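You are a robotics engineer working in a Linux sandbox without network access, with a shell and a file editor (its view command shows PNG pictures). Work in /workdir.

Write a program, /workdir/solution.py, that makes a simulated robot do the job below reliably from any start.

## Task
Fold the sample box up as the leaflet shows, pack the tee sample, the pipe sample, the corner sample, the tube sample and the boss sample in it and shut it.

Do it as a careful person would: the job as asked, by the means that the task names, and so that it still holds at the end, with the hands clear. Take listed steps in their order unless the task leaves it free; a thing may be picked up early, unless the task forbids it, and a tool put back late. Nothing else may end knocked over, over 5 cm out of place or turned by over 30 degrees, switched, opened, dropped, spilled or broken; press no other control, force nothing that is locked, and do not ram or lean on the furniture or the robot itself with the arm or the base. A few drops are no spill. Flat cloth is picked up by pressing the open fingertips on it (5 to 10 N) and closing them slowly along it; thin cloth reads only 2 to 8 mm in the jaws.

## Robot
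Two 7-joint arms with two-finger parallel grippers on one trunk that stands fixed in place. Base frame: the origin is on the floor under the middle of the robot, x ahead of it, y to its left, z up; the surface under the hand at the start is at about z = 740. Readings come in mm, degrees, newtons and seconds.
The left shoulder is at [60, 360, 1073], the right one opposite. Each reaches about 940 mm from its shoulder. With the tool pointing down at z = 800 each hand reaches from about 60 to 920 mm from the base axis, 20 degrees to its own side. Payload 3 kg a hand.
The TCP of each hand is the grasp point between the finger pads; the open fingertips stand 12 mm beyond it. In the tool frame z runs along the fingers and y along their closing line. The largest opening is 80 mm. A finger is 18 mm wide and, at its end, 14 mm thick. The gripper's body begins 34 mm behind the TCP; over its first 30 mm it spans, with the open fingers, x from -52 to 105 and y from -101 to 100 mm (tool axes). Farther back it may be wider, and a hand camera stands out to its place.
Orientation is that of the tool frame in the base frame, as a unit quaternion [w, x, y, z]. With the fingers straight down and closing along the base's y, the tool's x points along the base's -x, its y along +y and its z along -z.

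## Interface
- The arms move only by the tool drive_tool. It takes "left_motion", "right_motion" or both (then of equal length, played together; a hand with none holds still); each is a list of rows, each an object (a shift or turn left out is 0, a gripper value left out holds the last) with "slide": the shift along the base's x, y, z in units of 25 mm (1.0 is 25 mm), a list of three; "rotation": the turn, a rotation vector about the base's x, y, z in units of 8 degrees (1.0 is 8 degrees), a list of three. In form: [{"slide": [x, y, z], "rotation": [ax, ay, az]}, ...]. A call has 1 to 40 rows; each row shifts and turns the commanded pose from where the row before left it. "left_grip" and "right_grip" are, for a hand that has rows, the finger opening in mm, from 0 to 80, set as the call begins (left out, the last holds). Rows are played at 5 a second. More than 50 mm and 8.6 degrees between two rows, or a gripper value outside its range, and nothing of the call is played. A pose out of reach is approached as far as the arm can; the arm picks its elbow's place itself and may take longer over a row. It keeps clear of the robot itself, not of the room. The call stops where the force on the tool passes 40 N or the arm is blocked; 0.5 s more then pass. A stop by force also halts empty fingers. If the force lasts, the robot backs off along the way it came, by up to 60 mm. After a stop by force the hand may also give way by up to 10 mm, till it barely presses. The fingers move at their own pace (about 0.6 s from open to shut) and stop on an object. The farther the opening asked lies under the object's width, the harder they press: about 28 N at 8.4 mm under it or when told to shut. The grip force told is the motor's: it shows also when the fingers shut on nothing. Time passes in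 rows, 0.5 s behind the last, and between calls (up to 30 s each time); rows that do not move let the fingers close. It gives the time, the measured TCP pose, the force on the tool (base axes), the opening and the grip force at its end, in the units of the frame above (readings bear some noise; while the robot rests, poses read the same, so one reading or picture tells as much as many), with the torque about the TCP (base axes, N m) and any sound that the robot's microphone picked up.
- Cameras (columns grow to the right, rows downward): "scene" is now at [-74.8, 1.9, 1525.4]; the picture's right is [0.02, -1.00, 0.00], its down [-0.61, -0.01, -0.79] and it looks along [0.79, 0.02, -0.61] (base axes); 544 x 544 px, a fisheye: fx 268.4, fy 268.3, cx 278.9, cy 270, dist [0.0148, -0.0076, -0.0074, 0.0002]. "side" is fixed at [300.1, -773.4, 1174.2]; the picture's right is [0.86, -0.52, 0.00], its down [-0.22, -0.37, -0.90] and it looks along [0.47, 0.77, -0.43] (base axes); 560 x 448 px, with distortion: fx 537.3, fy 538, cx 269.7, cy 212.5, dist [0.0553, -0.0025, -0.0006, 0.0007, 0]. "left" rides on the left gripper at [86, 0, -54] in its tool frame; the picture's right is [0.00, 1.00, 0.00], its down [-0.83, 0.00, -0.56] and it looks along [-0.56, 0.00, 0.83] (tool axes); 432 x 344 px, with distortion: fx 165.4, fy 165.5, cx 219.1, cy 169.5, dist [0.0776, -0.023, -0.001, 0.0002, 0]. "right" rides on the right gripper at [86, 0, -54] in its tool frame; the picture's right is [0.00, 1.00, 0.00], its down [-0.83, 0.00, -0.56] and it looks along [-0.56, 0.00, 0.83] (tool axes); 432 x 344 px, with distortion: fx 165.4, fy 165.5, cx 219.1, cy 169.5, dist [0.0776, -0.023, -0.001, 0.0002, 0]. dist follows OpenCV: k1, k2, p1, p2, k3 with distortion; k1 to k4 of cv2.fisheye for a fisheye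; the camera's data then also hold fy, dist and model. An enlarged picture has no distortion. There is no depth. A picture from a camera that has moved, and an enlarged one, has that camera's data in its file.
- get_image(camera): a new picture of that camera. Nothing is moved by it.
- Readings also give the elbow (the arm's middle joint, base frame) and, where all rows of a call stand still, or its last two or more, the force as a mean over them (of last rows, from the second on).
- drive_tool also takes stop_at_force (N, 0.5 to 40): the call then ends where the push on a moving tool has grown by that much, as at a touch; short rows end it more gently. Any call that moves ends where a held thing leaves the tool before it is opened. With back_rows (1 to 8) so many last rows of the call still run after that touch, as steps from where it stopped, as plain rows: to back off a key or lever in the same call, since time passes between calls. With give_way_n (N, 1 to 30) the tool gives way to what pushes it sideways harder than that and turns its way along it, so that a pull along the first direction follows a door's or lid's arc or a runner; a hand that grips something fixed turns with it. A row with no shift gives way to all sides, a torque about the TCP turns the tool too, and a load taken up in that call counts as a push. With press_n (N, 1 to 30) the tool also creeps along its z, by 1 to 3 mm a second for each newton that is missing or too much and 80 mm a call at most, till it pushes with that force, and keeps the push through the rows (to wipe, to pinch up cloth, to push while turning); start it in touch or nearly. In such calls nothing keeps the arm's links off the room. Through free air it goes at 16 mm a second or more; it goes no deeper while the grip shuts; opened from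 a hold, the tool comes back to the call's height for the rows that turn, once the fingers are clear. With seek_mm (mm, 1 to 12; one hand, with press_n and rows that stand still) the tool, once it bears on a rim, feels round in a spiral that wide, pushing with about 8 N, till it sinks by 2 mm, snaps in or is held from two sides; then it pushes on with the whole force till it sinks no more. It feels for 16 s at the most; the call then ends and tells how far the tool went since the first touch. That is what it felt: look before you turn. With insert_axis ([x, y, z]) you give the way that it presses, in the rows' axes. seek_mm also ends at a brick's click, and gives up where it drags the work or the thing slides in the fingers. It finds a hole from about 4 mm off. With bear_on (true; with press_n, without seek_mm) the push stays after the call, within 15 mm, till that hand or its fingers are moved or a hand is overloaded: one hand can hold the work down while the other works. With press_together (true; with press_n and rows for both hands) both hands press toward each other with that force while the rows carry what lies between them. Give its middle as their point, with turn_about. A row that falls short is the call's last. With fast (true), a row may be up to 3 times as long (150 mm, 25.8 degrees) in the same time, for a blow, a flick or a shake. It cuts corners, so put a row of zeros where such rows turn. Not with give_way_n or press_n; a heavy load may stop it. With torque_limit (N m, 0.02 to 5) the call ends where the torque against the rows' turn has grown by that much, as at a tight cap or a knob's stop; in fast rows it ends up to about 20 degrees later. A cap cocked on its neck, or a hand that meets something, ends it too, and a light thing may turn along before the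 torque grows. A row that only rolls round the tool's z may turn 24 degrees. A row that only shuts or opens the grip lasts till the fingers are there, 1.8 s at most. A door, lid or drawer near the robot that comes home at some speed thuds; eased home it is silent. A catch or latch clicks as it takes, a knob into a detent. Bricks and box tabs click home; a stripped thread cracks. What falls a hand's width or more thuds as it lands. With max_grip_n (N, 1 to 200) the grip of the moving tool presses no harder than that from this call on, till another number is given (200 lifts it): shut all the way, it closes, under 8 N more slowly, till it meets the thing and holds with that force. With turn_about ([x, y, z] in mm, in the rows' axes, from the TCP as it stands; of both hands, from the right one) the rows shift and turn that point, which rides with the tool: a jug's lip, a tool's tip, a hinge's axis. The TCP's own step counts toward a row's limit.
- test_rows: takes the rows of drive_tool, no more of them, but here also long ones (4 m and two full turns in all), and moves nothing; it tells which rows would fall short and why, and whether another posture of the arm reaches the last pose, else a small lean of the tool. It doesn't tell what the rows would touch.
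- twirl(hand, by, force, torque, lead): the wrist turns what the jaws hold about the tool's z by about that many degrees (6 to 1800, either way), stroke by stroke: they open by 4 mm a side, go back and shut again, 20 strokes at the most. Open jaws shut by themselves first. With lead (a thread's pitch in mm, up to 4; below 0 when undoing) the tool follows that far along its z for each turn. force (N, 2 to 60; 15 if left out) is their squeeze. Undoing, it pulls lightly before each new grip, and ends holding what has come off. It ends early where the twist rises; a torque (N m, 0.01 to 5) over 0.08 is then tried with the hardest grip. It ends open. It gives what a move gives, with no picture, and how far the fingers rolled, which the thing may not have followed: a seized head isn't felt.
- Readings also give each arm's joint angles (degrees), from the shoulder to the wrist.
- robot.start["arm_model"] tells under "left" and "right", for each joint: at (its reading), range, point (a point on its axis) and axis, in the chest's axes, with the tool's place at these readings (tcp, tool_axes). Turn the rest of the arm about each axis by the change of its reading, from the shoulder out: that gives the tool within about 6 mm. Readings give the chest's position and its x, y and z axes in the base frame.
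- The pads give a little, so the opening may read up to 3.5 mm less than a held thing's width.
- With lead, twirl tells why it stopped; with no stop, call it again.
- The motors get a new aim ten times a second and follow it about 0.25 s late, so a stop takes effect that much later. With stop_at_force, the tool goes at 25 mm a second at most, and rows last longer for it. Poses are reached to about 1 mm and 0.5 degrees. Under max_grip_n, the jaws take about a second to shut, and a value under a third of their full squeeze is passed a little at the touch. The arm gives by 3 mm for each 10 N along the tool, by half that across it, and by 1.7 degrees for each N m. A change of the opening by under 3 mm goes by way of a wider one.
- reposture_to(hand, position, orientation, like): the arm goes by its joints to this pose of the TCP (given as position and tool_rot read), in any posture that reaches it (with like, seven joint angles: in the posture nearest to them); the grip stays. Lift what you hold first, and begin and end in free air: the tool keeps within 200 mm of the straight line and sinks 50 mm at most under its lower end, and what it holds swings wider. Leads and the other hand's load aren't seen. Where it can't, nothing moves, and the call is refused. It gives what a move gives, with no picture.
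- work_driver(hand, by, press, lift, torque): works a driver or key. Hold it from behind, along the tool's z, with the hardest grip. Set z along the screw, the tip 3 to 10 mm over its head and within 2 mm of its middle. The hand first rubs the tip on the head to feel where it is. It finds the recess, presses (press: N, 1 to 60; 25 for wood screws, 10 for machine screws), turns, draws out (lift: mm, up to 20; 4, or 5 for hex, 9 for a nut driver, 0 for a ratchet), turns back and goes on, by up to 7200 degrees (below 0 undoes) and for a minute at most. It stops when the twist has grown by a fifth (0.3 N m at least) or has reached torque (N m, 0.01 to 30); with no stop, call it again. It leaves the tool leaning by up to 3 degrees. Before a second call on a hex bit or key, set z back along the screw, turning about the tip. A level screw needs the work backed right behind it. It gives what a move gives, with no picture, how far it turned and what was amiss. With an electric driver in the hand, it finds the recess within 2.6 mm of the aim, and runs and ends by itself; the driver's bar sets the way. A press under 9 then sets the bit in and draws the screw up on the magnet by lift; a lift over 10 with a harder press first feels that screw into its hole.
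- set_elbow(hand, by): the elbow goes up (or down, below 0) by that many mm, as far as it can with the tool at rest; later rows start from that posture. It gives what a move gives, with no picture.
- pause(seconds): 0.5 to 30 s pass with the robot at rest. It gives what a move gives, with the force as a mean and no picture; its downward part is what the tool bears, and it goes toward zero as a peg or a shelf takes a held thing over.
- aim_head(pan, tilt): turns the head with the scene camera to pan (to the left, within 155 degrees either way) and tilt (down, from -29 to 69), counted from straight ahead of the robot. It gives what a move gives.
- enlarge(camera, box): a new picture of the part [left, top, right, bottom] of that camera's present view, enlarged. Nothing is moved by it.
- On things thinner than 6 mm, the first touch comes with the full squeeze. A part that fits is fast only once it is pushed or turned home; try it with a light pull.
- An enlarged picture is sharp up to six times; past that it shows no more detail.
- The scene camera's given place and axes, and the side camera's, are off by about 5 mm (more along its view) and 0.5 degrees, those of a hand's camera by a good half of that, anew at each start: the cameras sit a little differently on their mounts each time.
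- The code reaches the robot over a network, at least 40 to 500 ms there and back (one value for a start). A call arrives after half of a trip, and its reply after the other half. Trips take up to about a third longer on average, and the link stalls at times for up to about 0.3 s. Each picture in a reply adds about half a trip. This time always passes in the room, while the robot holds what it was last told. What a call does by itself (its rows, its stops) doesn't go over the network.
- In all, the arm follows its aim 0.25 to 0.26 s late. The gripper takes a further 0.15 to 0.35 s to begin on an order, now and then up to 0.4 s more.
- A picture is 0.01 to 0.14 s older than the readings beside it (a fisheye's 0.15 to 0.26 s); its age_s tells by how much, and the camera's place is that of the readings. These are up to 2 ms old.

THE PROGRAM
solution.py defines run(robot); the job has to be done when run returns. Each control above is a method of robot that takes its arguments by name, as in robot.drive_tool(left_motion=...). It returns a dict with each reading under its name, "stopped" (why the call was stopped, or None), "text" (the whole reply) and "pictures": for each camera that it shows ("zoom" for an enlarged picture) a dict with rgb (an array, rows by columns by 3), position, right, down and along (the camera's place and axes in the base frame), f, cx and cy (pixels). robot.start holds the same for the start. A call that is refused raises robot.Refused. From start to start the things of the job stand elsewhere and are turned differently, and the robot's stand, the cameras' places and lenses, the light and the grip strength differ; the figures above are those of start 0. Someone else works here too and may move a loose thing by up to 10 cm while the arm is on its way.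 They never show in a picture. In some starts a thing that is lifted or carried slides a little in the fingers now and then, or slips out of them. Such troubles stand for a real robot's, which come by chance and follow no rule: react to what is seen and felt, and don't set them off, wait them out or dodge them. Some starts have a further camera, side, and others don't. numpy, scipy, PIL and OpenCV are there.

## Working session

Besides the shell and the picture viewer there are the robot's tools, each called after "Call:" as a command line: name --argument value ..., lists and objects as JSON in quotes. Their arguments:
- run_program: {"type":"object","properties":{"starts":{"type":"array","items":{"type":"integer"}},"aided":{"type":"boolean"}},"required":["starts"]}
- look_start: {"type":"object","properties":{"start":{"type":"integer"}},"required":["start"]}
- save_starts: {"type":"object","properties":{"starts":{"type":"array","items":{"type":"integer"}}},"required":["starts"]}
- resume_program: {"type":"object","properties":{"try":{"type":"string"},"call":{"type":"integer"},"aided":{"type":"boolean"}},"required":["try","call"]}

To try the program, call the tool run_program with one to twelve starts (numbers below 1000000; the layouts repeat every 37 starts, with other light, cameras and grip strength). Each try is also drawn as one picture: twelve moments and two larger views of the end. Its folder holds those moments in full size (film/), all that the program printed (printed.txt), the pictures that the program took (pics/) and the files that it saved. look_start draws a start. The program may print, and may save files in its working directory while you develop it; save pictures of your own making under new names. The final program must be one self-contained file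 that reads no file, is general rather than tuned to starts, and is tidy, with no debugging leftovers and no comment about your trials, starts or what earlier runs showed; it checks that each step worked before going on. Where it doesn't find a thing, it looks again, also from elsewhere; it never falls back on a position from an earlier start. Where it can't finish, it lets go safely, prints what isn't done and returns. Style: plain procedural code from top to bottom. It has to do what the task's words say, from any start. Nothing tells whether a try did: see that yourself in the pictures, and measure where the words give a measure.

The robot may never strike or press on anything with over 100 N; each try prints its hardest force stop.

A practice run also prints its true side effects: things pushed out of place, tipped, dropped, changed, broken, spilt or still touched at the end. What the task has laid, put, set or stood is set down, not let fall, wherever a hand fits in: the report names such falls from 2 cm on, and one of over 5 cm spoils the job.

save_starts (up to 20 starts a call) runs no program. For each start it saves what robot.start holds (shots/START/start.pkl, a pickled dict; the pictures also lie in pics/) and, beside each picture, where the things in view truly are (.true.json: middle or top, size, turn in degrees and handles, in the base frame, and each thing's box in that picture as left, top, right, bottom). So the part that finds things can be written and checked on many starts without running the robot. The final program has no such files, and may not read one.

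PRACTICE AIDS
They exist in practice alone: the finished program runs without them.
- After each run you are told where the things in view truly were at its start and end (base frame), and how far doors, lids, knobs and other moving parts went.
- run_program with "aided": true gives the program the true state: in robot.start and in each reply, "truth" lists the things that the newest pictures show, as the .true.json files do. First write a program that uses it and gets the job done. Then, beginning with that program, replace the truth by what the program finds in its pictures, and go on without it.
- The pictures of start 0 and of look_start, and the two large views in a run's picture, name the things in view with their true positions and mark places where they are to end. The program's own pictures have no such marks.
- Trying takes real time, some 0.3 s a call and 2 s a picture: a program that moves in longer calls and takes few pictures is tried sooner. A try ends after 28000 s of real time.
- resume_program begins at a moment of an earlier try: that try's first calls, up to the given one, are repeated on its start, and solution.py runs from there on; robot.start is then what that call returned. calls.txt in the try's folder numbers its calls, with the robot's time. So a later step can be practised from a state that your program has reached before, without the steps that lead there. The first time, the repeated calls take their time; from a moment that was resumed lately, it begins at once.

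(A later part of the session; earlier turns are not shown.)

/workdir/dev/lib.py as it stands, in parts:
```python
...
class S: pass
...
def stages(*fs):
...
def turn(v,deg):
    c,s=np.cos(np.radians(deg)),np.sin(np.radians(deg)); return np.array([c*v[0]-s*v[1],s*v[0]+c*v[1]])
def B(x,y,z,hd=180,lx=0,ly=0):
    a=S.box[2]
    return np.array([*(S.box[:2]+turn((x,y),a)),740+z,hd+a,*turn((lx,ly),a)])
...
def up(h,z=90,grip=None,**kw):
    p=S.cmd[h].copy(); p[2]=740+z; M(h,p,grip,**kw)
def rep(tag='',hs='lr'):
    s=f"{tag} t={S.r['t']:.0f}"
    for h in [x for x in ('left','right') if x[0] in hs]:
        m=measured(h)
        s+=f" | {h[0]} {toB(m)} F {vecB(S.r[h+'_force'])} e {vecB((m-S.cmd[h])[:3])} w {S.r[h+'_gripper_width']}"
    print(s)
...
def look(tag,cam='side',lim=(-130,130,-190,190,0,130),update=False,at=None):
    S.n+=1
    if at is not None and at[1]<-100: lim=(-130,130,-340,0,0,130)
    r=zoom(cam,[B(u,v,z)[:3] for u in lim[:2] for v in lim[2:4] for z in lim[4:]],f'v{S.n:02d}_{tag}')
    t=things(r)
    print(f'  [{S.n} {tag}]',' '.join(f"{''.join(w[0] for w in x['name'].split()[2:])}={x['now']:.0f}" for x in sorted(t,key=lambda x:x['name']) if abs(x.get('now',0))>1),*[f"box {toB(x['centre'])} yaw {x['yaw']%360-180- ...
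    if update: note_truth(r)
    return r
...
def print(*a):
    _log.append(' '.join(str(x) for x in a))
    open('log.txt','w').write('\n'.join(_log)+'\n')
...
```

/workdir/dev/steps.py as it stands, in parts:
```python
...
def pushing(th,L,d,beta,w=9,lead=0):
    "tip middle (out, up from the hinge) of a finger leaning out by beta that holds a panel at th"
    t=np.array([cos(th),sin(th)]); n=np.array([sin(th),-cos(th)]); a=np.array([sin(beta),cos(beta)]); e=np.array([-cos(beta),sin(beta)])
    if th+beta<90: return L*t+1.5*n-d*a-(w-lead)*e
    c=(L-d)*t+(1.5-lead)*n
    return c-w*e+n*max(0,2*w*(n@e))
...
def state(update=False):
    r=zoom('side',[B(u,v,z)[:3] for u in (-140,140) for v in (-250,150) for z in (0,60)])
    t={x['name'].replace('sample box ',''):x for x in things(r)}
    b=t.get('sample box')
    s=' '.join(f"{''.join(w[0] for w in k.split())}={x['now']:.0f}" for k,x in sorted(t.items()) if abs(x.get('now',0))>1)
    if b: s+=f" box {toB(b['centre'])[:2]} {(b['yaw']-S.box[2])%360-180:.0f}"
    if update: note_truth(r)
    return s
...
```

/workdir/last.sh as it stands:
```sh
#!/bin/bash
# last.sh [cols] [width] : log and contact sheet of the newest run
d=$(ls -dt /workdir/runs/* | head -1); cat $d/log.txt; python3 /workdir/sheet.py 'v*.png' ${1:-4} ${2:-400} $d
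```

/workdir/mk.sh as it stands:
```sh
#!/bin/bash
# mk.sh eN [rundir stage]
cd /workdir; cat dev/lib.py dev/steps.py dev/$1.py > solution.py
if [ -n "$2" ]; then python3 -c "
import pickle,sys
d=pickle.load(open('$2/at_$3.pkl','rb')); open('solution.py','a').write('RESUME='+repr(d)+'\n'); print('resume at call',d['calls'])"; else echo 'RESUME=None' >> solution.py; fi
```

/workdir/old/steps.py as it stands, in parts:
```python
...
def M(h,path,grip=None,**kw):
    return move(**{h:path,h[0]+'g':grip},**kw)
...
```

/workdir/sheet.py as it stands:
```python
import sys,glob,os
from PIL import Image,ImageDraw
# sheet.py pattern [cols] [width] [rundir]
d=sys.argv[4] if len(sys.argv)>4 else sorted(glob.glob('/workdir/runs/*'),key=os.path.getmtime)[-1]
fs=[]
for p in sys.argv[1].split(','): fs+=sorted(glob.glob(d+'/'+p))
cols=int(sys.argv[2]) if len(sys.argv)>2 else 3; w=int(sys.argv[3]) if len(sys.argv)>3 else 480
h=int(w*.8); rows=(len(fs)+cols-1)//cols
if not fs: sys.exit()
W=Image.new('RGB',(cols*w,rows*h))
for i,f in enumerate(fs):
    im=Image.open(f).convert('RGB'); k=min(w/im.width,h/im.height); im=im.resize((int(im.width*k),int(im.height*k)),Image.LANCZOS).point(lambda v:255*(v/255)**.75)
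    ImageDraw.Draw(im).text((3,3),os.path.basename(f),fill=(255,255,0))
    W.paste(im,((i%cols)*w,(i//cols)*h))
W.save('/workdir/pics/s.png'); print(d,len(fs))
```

```bash
cd /workdir && cut -c1-190 runs/036_start10/log.txt | sed -n '/^## roll/,$p'; echo; cut -c1-190 runs/036_start5/log.txt | sed -n '/^## roll/,/^## pack/p'; python3 sheet.py 'v[01][0-9]*.png' 4 400 runs/036_start10 >/dev/null; python3 - <<'EOF'
from PIL import Image
import glob
fs=sorted(glob.glob('/workdir/runs/036_start10/v*'))[-8:]
o=Image.new('RGB',(1600,640))
for i,f in enumerate(fs): o.paste(Image.open(f).resize((400,320)),(400*(i%4),320*(i//4)))
o.save('/workdir/pics/s.png'); print([f[-16:] for f in fs])
EOF
```

```text
## roll_over 107
fw=46 iw=1 lbe=90 lfe=91 ls=90 rbe=90 rfe=91 wt=1 box [ 1. -1.] 0
90 t=308 | l [  1.2 119.7  90.5] F [-1.   0.   0.3] e [ 1.2  0.1 -0.6] w 52.3 | r [ 92.  -43.9  32.2] F [-0.5 -0.4  9.6] e [1.  1.1 3.2] w 2.6
180 t=312 | l [ 2.3 78.1 61.3] F [-3.   1.3  3.7] e [ 2.3 -0.3  1.1] w 52.3 | r [ 92.1 -44.3  32.2] F [ 0.6 -2.6  9.6] e [1.1 0.7 3.2] w 2.8
arc t=316 | l [ 0.8 76.6 20. ] F [ 0.  -3.1  1.9] e [ 0.8 -3.1  1.1] w 53.1 | r [ 92.  -43.8  32.3] F [-0.6 -0.5 10.6] e [1.  1.2 3.3] w 2.5
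  [6 arc] fw=88 iw=56 lbe=90 lfe=90 ls=90 rfe=89 rs=89 wt=88 box [1. 1. 1.] yaw 0 tilt 0
shut t=319 | l [ 1.  79.2 17.4] F [-2.8  6.4 12.4] e [1.  1.2 2.4] w 8.7 | r [ 92.5 -44.3  32. ] F [ 1.5 -0.6  7.7] e [1.5 0.7 3. ] w 2.5
  [7 shut] fw=90 iw=110 lbe=90 lfe=90 ls=91 rfe=90 rs=88 wt=70 box [2. 1. 1.] yaw 0 tilt 0
home t=322 | l [ 1.2 78.7 17.1] F [-10.5  14.3  35. ] e [ 1.2  0.7 13.1] w 8.7 | r [ 92.3 -44.5  32. ] F [ 0.9 -1.9  9.8] e [1.3 0.5 3. ] w 2.5
  [8 home] fw=90 iw=108 lbe=90 lfe=90 ls=91 rfe=90 rs=88 wt=72 box [2. 1. 1.] yaw 0 tilt 0
  text: heard: click, click
fw=90 iw=98 lbe=90 lfe=90 ls=91 rfe=90 rs=89 wt=81 box [2. 1.] 0
fw=90 iw=98 lfe=90 ls=91 rbe=90 rfe=90 rs=89 wt=81 box [0. 0.] 0
## shift 123
front t=334 | l [ 0.9 77.1 20.5] F [-0.5  0.7 -0.4] e [ 0.9 -1.4 -1.5] w 9.3
moved t=338 | l [ 1.9 77.4 21.3] F [-0.6  0.7 -1. ] e [ 1.9 -1.1 -0.7] w 9.3
fw=90 iw=99 lbe=90 lfe=90 ls=91 rfe=90 rs=89 wt=80 box [ 1. -1.] 0
## pack 129
corner 3.8 set t=359 | l [32.4 30.7 15.2] F [-0.5 -0.2 -0.5] e [-2.1  0.7  0.7] w 3.8
tee 4.7 set t=381 | l [-48.9  29.6  14.6] F [-0.3 -0.2 -1.1] e [-0.9 -0.4  0.1] w 4.7
boss 17.3 set t=403 | l [-0.4 29.2 16.1] F [-0.2 -0.2 -0.1] e [-0.4 -0.8  1.6] w 17.3
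tube 29.5 set t=424 | l [-32.3 -29.7  15.7] F [ 0.1  0.1 -1.6] e [-0.3  0.3  1.2] w 29.5
pipe 41.3 set t=445 | l [ 29.8 -30.   16.4] F [-1.  -0.1  1.4] e [-0.2  0.   1.9] w 41.3
  [9 packed] fw=90 iw=99 lbe=90 lfe=90 ls=91 rbe=90 rs=89 wt=80 box [0. 0. 1.] yaw 0 tilt 0
## to_middle 175
front t=456 | l [-0.9 77.  24.2] F [0.6 0.1 1.1] e [-0.9 -1.5  2.2] w 9.4
moved t=460 | l [-0.7 78.4 24.2] F [1.9 1.  1.6] e [-0.7 -0.1  2.2] w 9.4
fw=90 iw=100 lbe=90 lfe=90 ls=91 rbe=90 rfe=90 rs=89 wt=80 box [0. 0.] 1
## flap 182
table t=477 | r [   0.8 -343.3    0.2] F [-1.2 -0.8  3.4] e [0. 0. 0.] w 0.0
hold t=482 | l [  -0.4 -186.3    3.2] F [-7.6  8.  24.3] e [-0.4 -1.3 13. ] w 0.2
push t=484 | l [  -0.4 -186.3    3.2] F [-6.5  8.  23.8] e [-0.4 -1.3 13. ] w 0.2 | r [   0.3 -341.6    0.2] F [ -0.2 -14.4   4.1] e [0. 0. 0.] w 0.0
lift t=487 | l [   0.3 -185.5    4. ] F [-8.3 15.4 25.6] e [ 0.3 -0.5 13.7] w 0.2 | r [   0.2 -328.5   32.2] F [  3.4 -21.3  -5.3] e [ 0.2 -7.6 -1.9] w 0.0
  [10 stage1] lbe=90 ls=91 lf=18 rbe=90 rs=89 box [ 1. -0.  1.] yaw 0 tilt 0
90 t=498 | l [   0.2 -185.9    3.4] F [-5.4  8.4 23. ] e [ 0.2 -0.9 13.2] w 0.2 | r [   0.3 -295.1   30.3] F [-0.1 -3.9  1.4] e [ 0.3 -0.6  0.2] w 0.0
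over t=508 | l [   0.3 -186.     3.4] F [-4.7  8.7 23.1] e [ 0.3 -1.  13.2] w 0.2 | r [   1.7 -263.2    9.9] F [ 0.7 -4.7  5.3] e [ 1.7 -0.6  1.5] w 0.0
  [11 over] lbe=90 ls=91 lf=172 rbe=90 rs=89 box [ 1. -0.  1.] yaw 0 tilt 0
lbe=90 ls=91 lf=102 rbe=90 rs=89 box [ 1. -0.] 0
## far_wing 200
table t=528 | r [ 149.3 -209.9    2.5] F [ 0.4 -2.3  3.3] e [0. 0. 0.] w 0.0
hold t=532 | l [ -39.  -206.     4.3] F [-4.3 11.7 26.1] e [-1.  -1.  13.2] w 0.2
push t=534 | l [ -39.  -206.1    4.3] F [-4.5 10.8 24.7] e [-1.  -1.1 13.2] w 0.2 | r [ 141.8 -209.4    2.6] F [ 3.1 -0.8  4. ] e [0. 0. 0.] w 0.0
lift t=537 | l [ -39.1 -206.5    4.5] F [-4.9  9.7 25.3] e [-1.1 -1.5 13.4] w 0.2 | r [ 124.7 -210.1   36.5] F [ 5.2 -1.4 -1.2] e [ 2.4 -0.1  0.4] w 0.0
  [12 stage1] lbe=90 llw=23 ls=91 lf=102 rbe=90 rs=89 box [-0. -1.  1.] yaw 0 tilt 0
90 t=548 | l [ -39.  -206.7    4.5] F [-4.8  8.1 23.6] e [-1.  -1.7 13.4] w 0.2 | r [  98.2 -214.9   31.3] F [ 4.7 -1.4  0.2] e [2.4 0.1 1. ] w 0.0
over t=557 | l [ -38.9 -206.9    4.5] F [-3.4  6.7 24.7] e [-0.9 -1.9 13.4] w 0.2 | r [  67.8 -214.9   14.1] F [-0.2 -1.5  9.5] e [2.6 0.1 3.3] w 0.0
  [13 over] lbe=90 llw=149 ls=91 lf=102 rbe=90 rs=89 box [-0. -1.  1.] yaw 0 tilt 0
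lbe=90 llw=87 ls=91 lf=102 rbe=90 wt=80 box [-0. -1.] 0
## near_wing 218
hold t=586 | r [  30.2 -205.5    4.4] F [-9.6 -7.7 35.1] e [ 0.2 -0.5 12.4] w 0.0
90 t=591 | l [ -97.9 -203.6   29.4] F [-3.9 -0.5 -1. ] e [-2.2  1.4 -0.9] w 0.2 | r [  31.  -205.1    4.4] F [-7.1 -5.7 35.2] e [ 1.  -0.1 12.4] w 0.0
over t=600 | l [ -66.2 -204.1   12.6] F [-3.6  1.4  5.5] e [-1.   0.9  1.8] w 0.2 | r [  31.4 -205.1    4.4] F [-6.8 -5.3 33.2] e [ 1.4 -0.1 12.4] w 0.0
  [14 over] lbe=90 llw=87 ls=91 lf=102 rbe=90 rlw=160 rs=89 box [ 1. -0.  2.] yaw 0 tilt 0
lbe=90 llw=87 ls=91 lf=102 rbe=90 rlw=94 rs=89 box [ 1. -0.] 0
## end 232
  [15 end] lbe=90 llw=87 ls=91 lf=102 rbe=90 rlw=94 rs=89 box [0. 0. 1.] yaw 0 tilt 0

## roll_over 101
fw=47 iw=1 lbe=90 lfe=90 ls=89 rbe=90 rfe=91 wt=1 box [2. 0.] 0
90 t=280 | l [ -0.5 117.1  90.8] F [-0.8  1.2 -0.3] e [-0.5 -2.6 -0.3] w 52.1 | r [ 92.2 -45.4  33. ] F [-0.9 -1.3  9. ] e [2.2 0.6 4. ] w 2.3
180 t=284 | l [ 0.5 76.2 61.8] F [-0.8  2.7  2.6] e [ 0.5 -2.3  1.6] w 51.4 | r [ 92.2 -45.6  33. ] F [-0.6 -2.7 10.1] e [2.2 0.4 4. ] w 2.3
arc t=288 | l [-0.5 75.1 20.5] F [ 0.1 -3.   2.7] e [-0.5 -4.6  1.6] w 52.6 | r [ 91.9 -45.   32.9] F [-0.2 -2.  10.9] e [1.9 1.  3.9] w 2.3
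  [6 arc] fw=89 iw=45 lbe=90 lfe=90 ls=90 rfe=91 rs=90 wt=97 box [0. 0. 1.] yaw 0 tilt 0
shut t=290 | l [-0.7 75.1 18.1] F [-3.3  3.9  8.6] e [-0.7 -2.9  3.1] w 20.0 | r [ 92.2 -44.2  32.7] F [-0.1  1.1  8.7] e [2.2 1.8 3.7] w 2.3
  [7 shut] fw=90 iw=77 lbe=90 lfe=90 ls=90 rfe=91 rs=89 wt=85 box [1. 3. 1.] yaw -1 tilt 0
home t=294 | l [-0.3 74.9 18. ] F [-11.6  12.4  31. ] e [-0.3 -3.1 14. ] w 19.4 | r [ 92.4 -44.6  32.7] F [2.4 0.3 7.3] e [2.4 1.4 3.7] w 2.3
  [8 home] fw=90 iw=80 lbe=90 lfe=90 ls=90 rfe=91 rs=89 wt=83 box [1. 2. 1.] yaw -1 tilt 0
fw=89 iw=74 lbe=90 lfe=90 ls=90 rfe=90 rs=89 wt=87 box [1. 2.] -1
fw=89 iw=72 lfe=90 ls=89 rbe=90 rfe=90 rs=89 wt=87 box [1. 2.] 0
## shift 117
front t=305 | l [-0.3 75.7 20.5] F [-0.8 -0.1 -0.3] e [-0.3 -2.8 -1.5] w 9.8
moved t=309 | l [-0.5 75.8 21. ] F [-0.2  0.8 -0.4] e [-0.5 -2.7 -1. ] w 9.1
fw=88 iw=86 lbe=90 lfe=89 ls=88 rbe=90 rfe=89 rs=88 wt=67 box [ 2. 11.] 0
## pack 123
['t10/v08_home.png', '0/v09_packed.png', '0/v10_stage1.png', 't10/v11_over.png', '0/v12_stage1.png', 't10/v13_over.png', 't10/v14_over.png', 'rt10/v15_end.png']
```

View /workdir/pics/s.png

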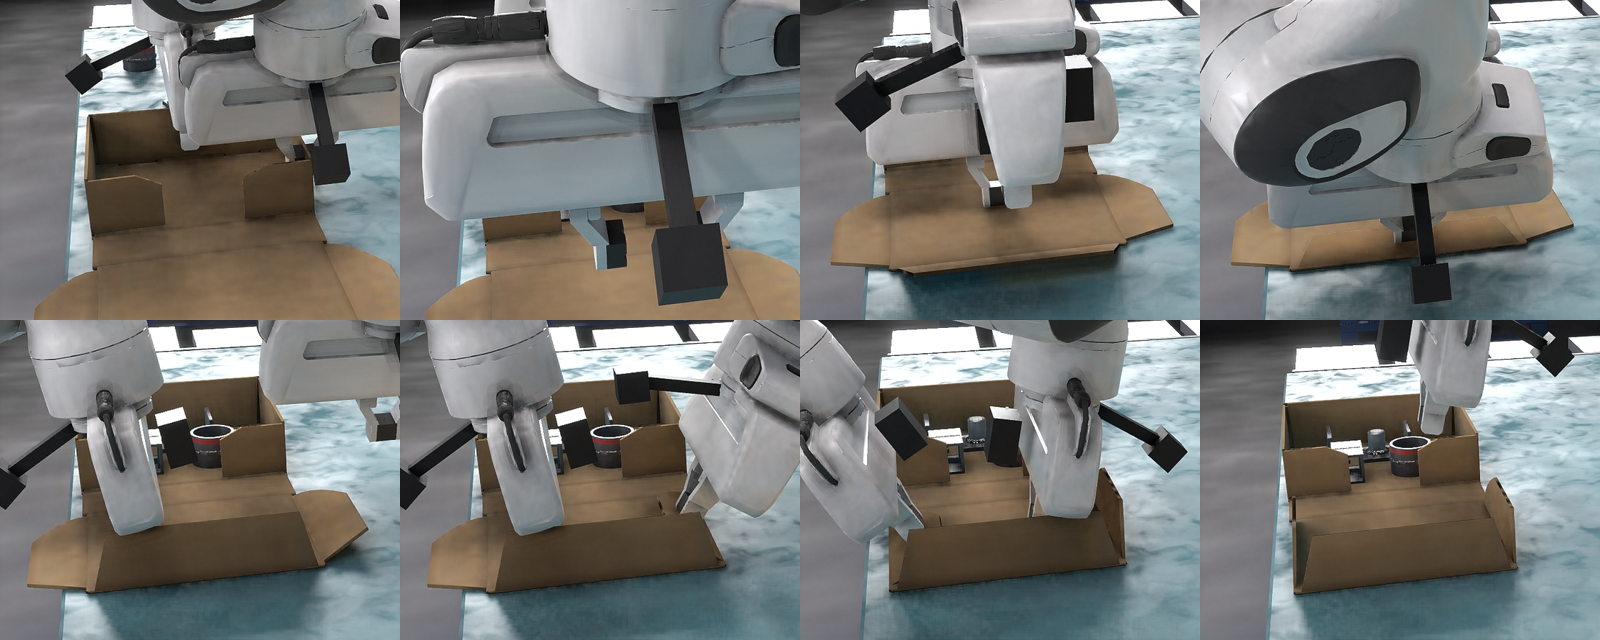

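```bash
cd /workdir
cat >> dev/steps.py <<'EOF'
LID=(-130,130,-300,100,0,220)
def raise_lid():
    def Q(a):
        y,z=turn((150,22),a); return B(86.8,-81.5-y,1.5+z,270,0,a-10)
    p=Q(0); p[2]=840
    M('right',p,36); M('right',Q(0),mm=20); M('right',Q(0),0,hold=4); rep('wing','r')
    M('right',[Q(a) for a in range(5,46,5)],mm=15,hold=10); rep('45','r'); look('45',lim=LID)
    M('right',[Q(a) for a in range(40,19,-5)],mm=15)
    M('right',Q(20),30,hold=3); up('right',170); print(state(True))
def shut():
    def A(th,lead=1.5,d=16):
        beta=np.interp(th,[20,90],[20,30]); u,z=pushing(th,205.5,d,beta,9,lead)
        return B(0,-81.5-u,1.5+z,270,0,-beta)
    def C(th,lead=1.5):
        beta=np.interp(th,[90,170],[30,5]); u,z=pushing(th,154.5,16,beta,9,lead)
        return B(0,-81.5-u,52.6+z,270,0,-beta)
    p=A(10,-18); q=p.copy(); q[2]=900
    M('right',[q,p],0,hold=1)
    M('right',[A(t,2) for t in range(10,61,5)],mm=20); rep('60','r'); look('60',lim=LID)
    M('right',[A(t,2) for t in range(65,91,5)],mm=20); rep('90','r'); look('90',lim=LID)
    for a,b in ((95,110),(115,130),(135,150),(152,162),(164,170),(172,176),(178,182)):
        M('right',[C(t) for t in np.linspace(a,b,4)],mm=12); rep(f'{b}','r'); look(f'{b}',lim=LID)
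    S.r=S.robot.pause(seconds=5); print(S.r['text'][-80:])
    M('right',S.cmd['right']+[0,0,15,0,0,0],mm=3); up('right',200); look('free',lim=LID)
    S.r=S.robot.pause(seconds=20); look('later',lim=LID)
EOF
cat > dev/e12.py <<'EOF'
def end(): raise_lid()
def main():
    stages(end,shut)
EOF
./mk.sh e12 runs/036_start10 end
```

```text
resume at call 232
```

Call:
resume_program --try "runs/036_start10" --call 232 --aided true

```text
start 10: the program ran to its end; ended at 686 s after 35 calls; force stops 0; side effects: none; picture: runs/037_start10/film.png
truly, at the start (base frame, mm): sample box middle [580.0, -180.0, 741.0], turned -178.0 degrees; tee sample middle [473.0, 99.0, 755.0], turned 21.0 degrees; sample box inside top [580.0, -182.0, 743.0], turned -178.0 degrees; pipe sample middle [426.0, 270.0, 755.0], turned 73.0 degrees; corner sample middle [703.0, 52.0, 755.0], turned 73.0 degrees; tube sample middle [616.0, 116.0, 755.0], turned -82.0 degrees; boss sample middle [539.0, 154.0, 754.0], turned 12.0 degrees; sample box right side middle [463.0, -185.0, 741.0], turned to 0.0 degrees (shut 90.0, open 0.0); sample box right back ear middle [468.0, -292.0, 741.0], turned to 0.0 degrees (shut 90.0, open 0.0); sample box right front ear middle [458.0, -78.0, 741.0], turned to -0.0 degrees (shut 90.0, open 0.0); sample box back wall middle [584.0, -288.0, 741.0], turned to -0.0 degrees (shut 90.0, open 0.0); sample box front wall middle [575.0, -73.0, 741.0], turned to -0.0 degrees (shut 90.0, open 0.0); sample box wall top middle [574.0, -44.0, 741.0], turned to -0.0 degrees (shut 90.0, open 0.0); sample box inner wall middle [573.0, -16.0, 741.0], turned to -0.0 degrees (shut 90.0, open 0.0); sample box left side middle [697.0, -175.0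, 741.0], turned to 0.0 degrees (shut 90.0, open 0.0); sample box right lid wing middle [482.0, -397.0, 741.0], turned to 0.0 degrees (shut 90.0, open 0.0)
truly, at the end (base frame, mm): sample box middle [449.0, 61.0, 741.0], turned -179.0 degrees; tee sample middle [402.0, 90.0, 758.0], turned 91.0 degrees; sample box inside top [449.0, 59.0, 743.0], turned -179.0 degrees; pipe sample middle [481.0, 32.0, 758.0], turned 73.0 degrees; corner sample middle [496.0, 91.0, 758.0], turned 92.0 degrees; tube sample middle [420.0, 29.0, 758.0], turned -89.0 degrees; boss sample middle [450.0, 88.0, 757.0], turned -89.0 degrees; sample box wall top middle [448.0, 139.0, 793.0], turned to 78.9 degrees (shut 90.0, open 0.0); sample box inner wall middle [448.0, 136.0, 769.0], turned to 100.1 degrees (shut 90.0, open 0.0); sample box front wall middle [448.0, 143.0, 767.0], turned to 89.6 degrees (shut 90.0, open 0.0); sample box left front ear middle [510.0, 140.0, 767.0], turned to 89.6 degrees (shut 90.0, open 0.0); sample box right front ear middle [385.0, 138.0, 768.0], turned to 89.6 degrees (shut 90.0, open 0.0); sample box left side middle [540.0, 62.0, 767.0], turned to 90.3 degrees (shut 90.0, open 0.0); sample box right side middle [357.0, 59.0, 767.0], turned to 88.7 degrees (shut 90.0, open 0.0); sample box left back ear middle [513.0, -16.0, 767.0], turned to 90.2 degrees (shut 90.0, open 0.0); sample box right back ear middle [386.0, -18.0, 768.0], turned to 89.7 degrees (shut 90.0, open 0.0)
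truly, parts that move: sample box right side turns from 90 (shut) to 0 (open) degrees: 0 at the start, 0 to 142 on the way, 88.7 at the end; sample box right back ear turns from 90 (shut) to 0 (open) degrees: 0 at the start, -16.1 to 154 on the way, 89.7 at the end; sample box right front ear turns from 90 (shut) to 0 (open) degrees: -0 at the start, -16.2 to 155.9 on the way, 89.6 at the end; sample box back wall turns from 90 (shut) to 0 (open) degrees: -0 at the start, -3 to 9.4 on the way, 0 at the end; sample box front wall turns from 90 (shut) to 0 (open) degrees: -0 at the start, -0.2 to 91.1 on the way, 89.6 at the end; sample box wall top turns from 90 (shut) to 0 (open) degrees: -0 at the start, -0.2 to 87.8 on the way, 78.9 at the end; sample box inner wall turns from 90 (shut) to 0 (open) degrees: -0 at the start, -0 to 109 on the way, 100.1 at the end; sample box left side turns from 90 (shut) to 0 (open) degrees: 0 at the start, 0 to 143.6 on the way, 90.3 at the end
```

```bash
cd /workdir && ./last.sh && cat dev/e12.py && wc -l dev/lib.py dev/steps.py && ls runs | tail -8
```

```text
## end 233
wing t=615 | r [  87.7 -232.9   23.3] F [-0.1  0.2  0. ] e [ 0.9 -1.4 -0.2] w 0.0
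45 t=620 | r [  87.2 -173.3  123.4] F [ 0.1 -0.1 -0.1] e [ 0.4 -1.3  0.2] w 0.0
  [1 45] lbe=90 lfe=90 llw=2 ls=90 lf=102 rbe=90 rlw=98 box [-5.   0.1  1. ] yaw 0 tilt 0
lbe=90 llw=2 ls=90 lf=102 rbe=90 rlw=98 wt=79 box [-5.   0.1] 0
## shut 242
60 t=634 | r [   0.9 -185.1  161.7] F [-0.1 -0.1  0.7] e [ 0.9 -0.2  0.4] w 0.2
  [2 60] lbe=90 llw=2 ls=90 lf=102 rbe=90 rlw=98 rs=89 box [0. 2. 1.] yaw 0 tilt 0
90 t=637 | r [  0.4 -88.7 186.5] F [ 0.   0.6 -0.2] e [ 0.4  0.1 -0. ] w 0.2
  [3 90] iw=100 lbe=90 ls=90 rbe=90 rlw=98 rs=89 wt=79 box [0. 2. 1.] yaw 0 tilt 0
110 t=640 | r [ -0.3 -42.1 179.1] F [0.5 1.2 0.7] e [-0.3  0.3 -0. ] w 0.2
  [4 110] fw=90 iw=100 lbe=90 ls=90 rbe=90 rfe=90 rs=89 wt=79 box [0. 2. 1.] yaw 0 tilt 0
130 t=642 | r [  0.6  -1.8 156.5] F [0.3 0.5 0. ] e [ 0.6 -0.7  0.5] w 0.2
  [5 130] fw=90 iw=100 lbe=90 lfe=90 ls=90 rbe=90 rfe=90 rs=89 wt=79 box [0. 2. 1.] yaw 0 tilt 0
150 t=645 | r [  1.   28.3 120.8] F [-0.2 -0.2 -0.3] e [ 1.  -1.3  0.7] w 0.2
  [6 150] fw=90 iw=100 lbe=90 lfe=90 ls=90 rbe=90 rfe=90 rs=89 wt=79 box [0. 2. 1.] yaw 0 tilt 0
162 t=648 | r [ 0.4 40.6 94.2] F [-0.3 -0.8  0.9] e [ 0.4 -0.7 -0. ] w 0.2
  [7 162] fw=90 iw=100 lbe=90 lfe=90 ls=90 rbe=90 rfe=90 rs=89 wt=79 box [0. 2. 1.] yaw 0 tilt 0
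170 t=650 | r [ 0.7 44.7 76. ] F [-0.1 -0.2  0.4] e [ 0.7 -1.3  0.2] w 0.2
  [8 170] fw=90 iw=100 lbe=90 lfe=90 ls=90 rbe=90 rfe=90 rs=89 wt=79 box [0. 2. 1.] yaw 0 tilt 0
176 t=652 | r [ 0.1 46.6 63.6] F [-0.1  0.4 -0.4] e [ 0.1 -1.1  1.9] w 0.2
  [9 176] fw=90 iw=100 lbe=90 lfe=90 ls=90 rbe=90 rfe=90 rs=89 wt=79 box [0. 2. 1.] yaw 0 tilt 0
182 t=654 | r [ 0.4 47.6 50.1] F [ 0.2 -0.8  0.2] e [ 0.4 -0.5  1. ] w 0.2
  [10 182] fw=90 iw=100 lbe=90 lfe=90 ls=90 rbe=90 rfe=90 rs=89 wt=79 box [0. 2. 1.] yaw 0 tilt 0
[[1.0, 0.0, 0.0], [0.0, 1.0, 0.0], [0.0, 0.0, 1.0]]
head pan, tilt: [28.4, 57.4]
  [11 free] fw=90 iw=100 lbe=90 lfe=90 ls=90 rbe=90 rfe=90 rs=89 wt=79 box [0. 2. 1.] yaw 0 tilt 0
  [12 later] fw=90 iw=100 lbe=90 lfe=90 ls=90 rbe=90 rfe=90 rs=89 wt=79 box [0. 2. 1.] yaw 0 tilt 0
/workdir/runs/037_start10 12
def end(): raise_lid()
def main():
    stages(end,shut)
  148 dev/lib.py
  224 dev/steps.py
  372 total
034_start29
034_start5
035_start10
035_start29
035_start5
036_start10
036_start5
037_start10
```

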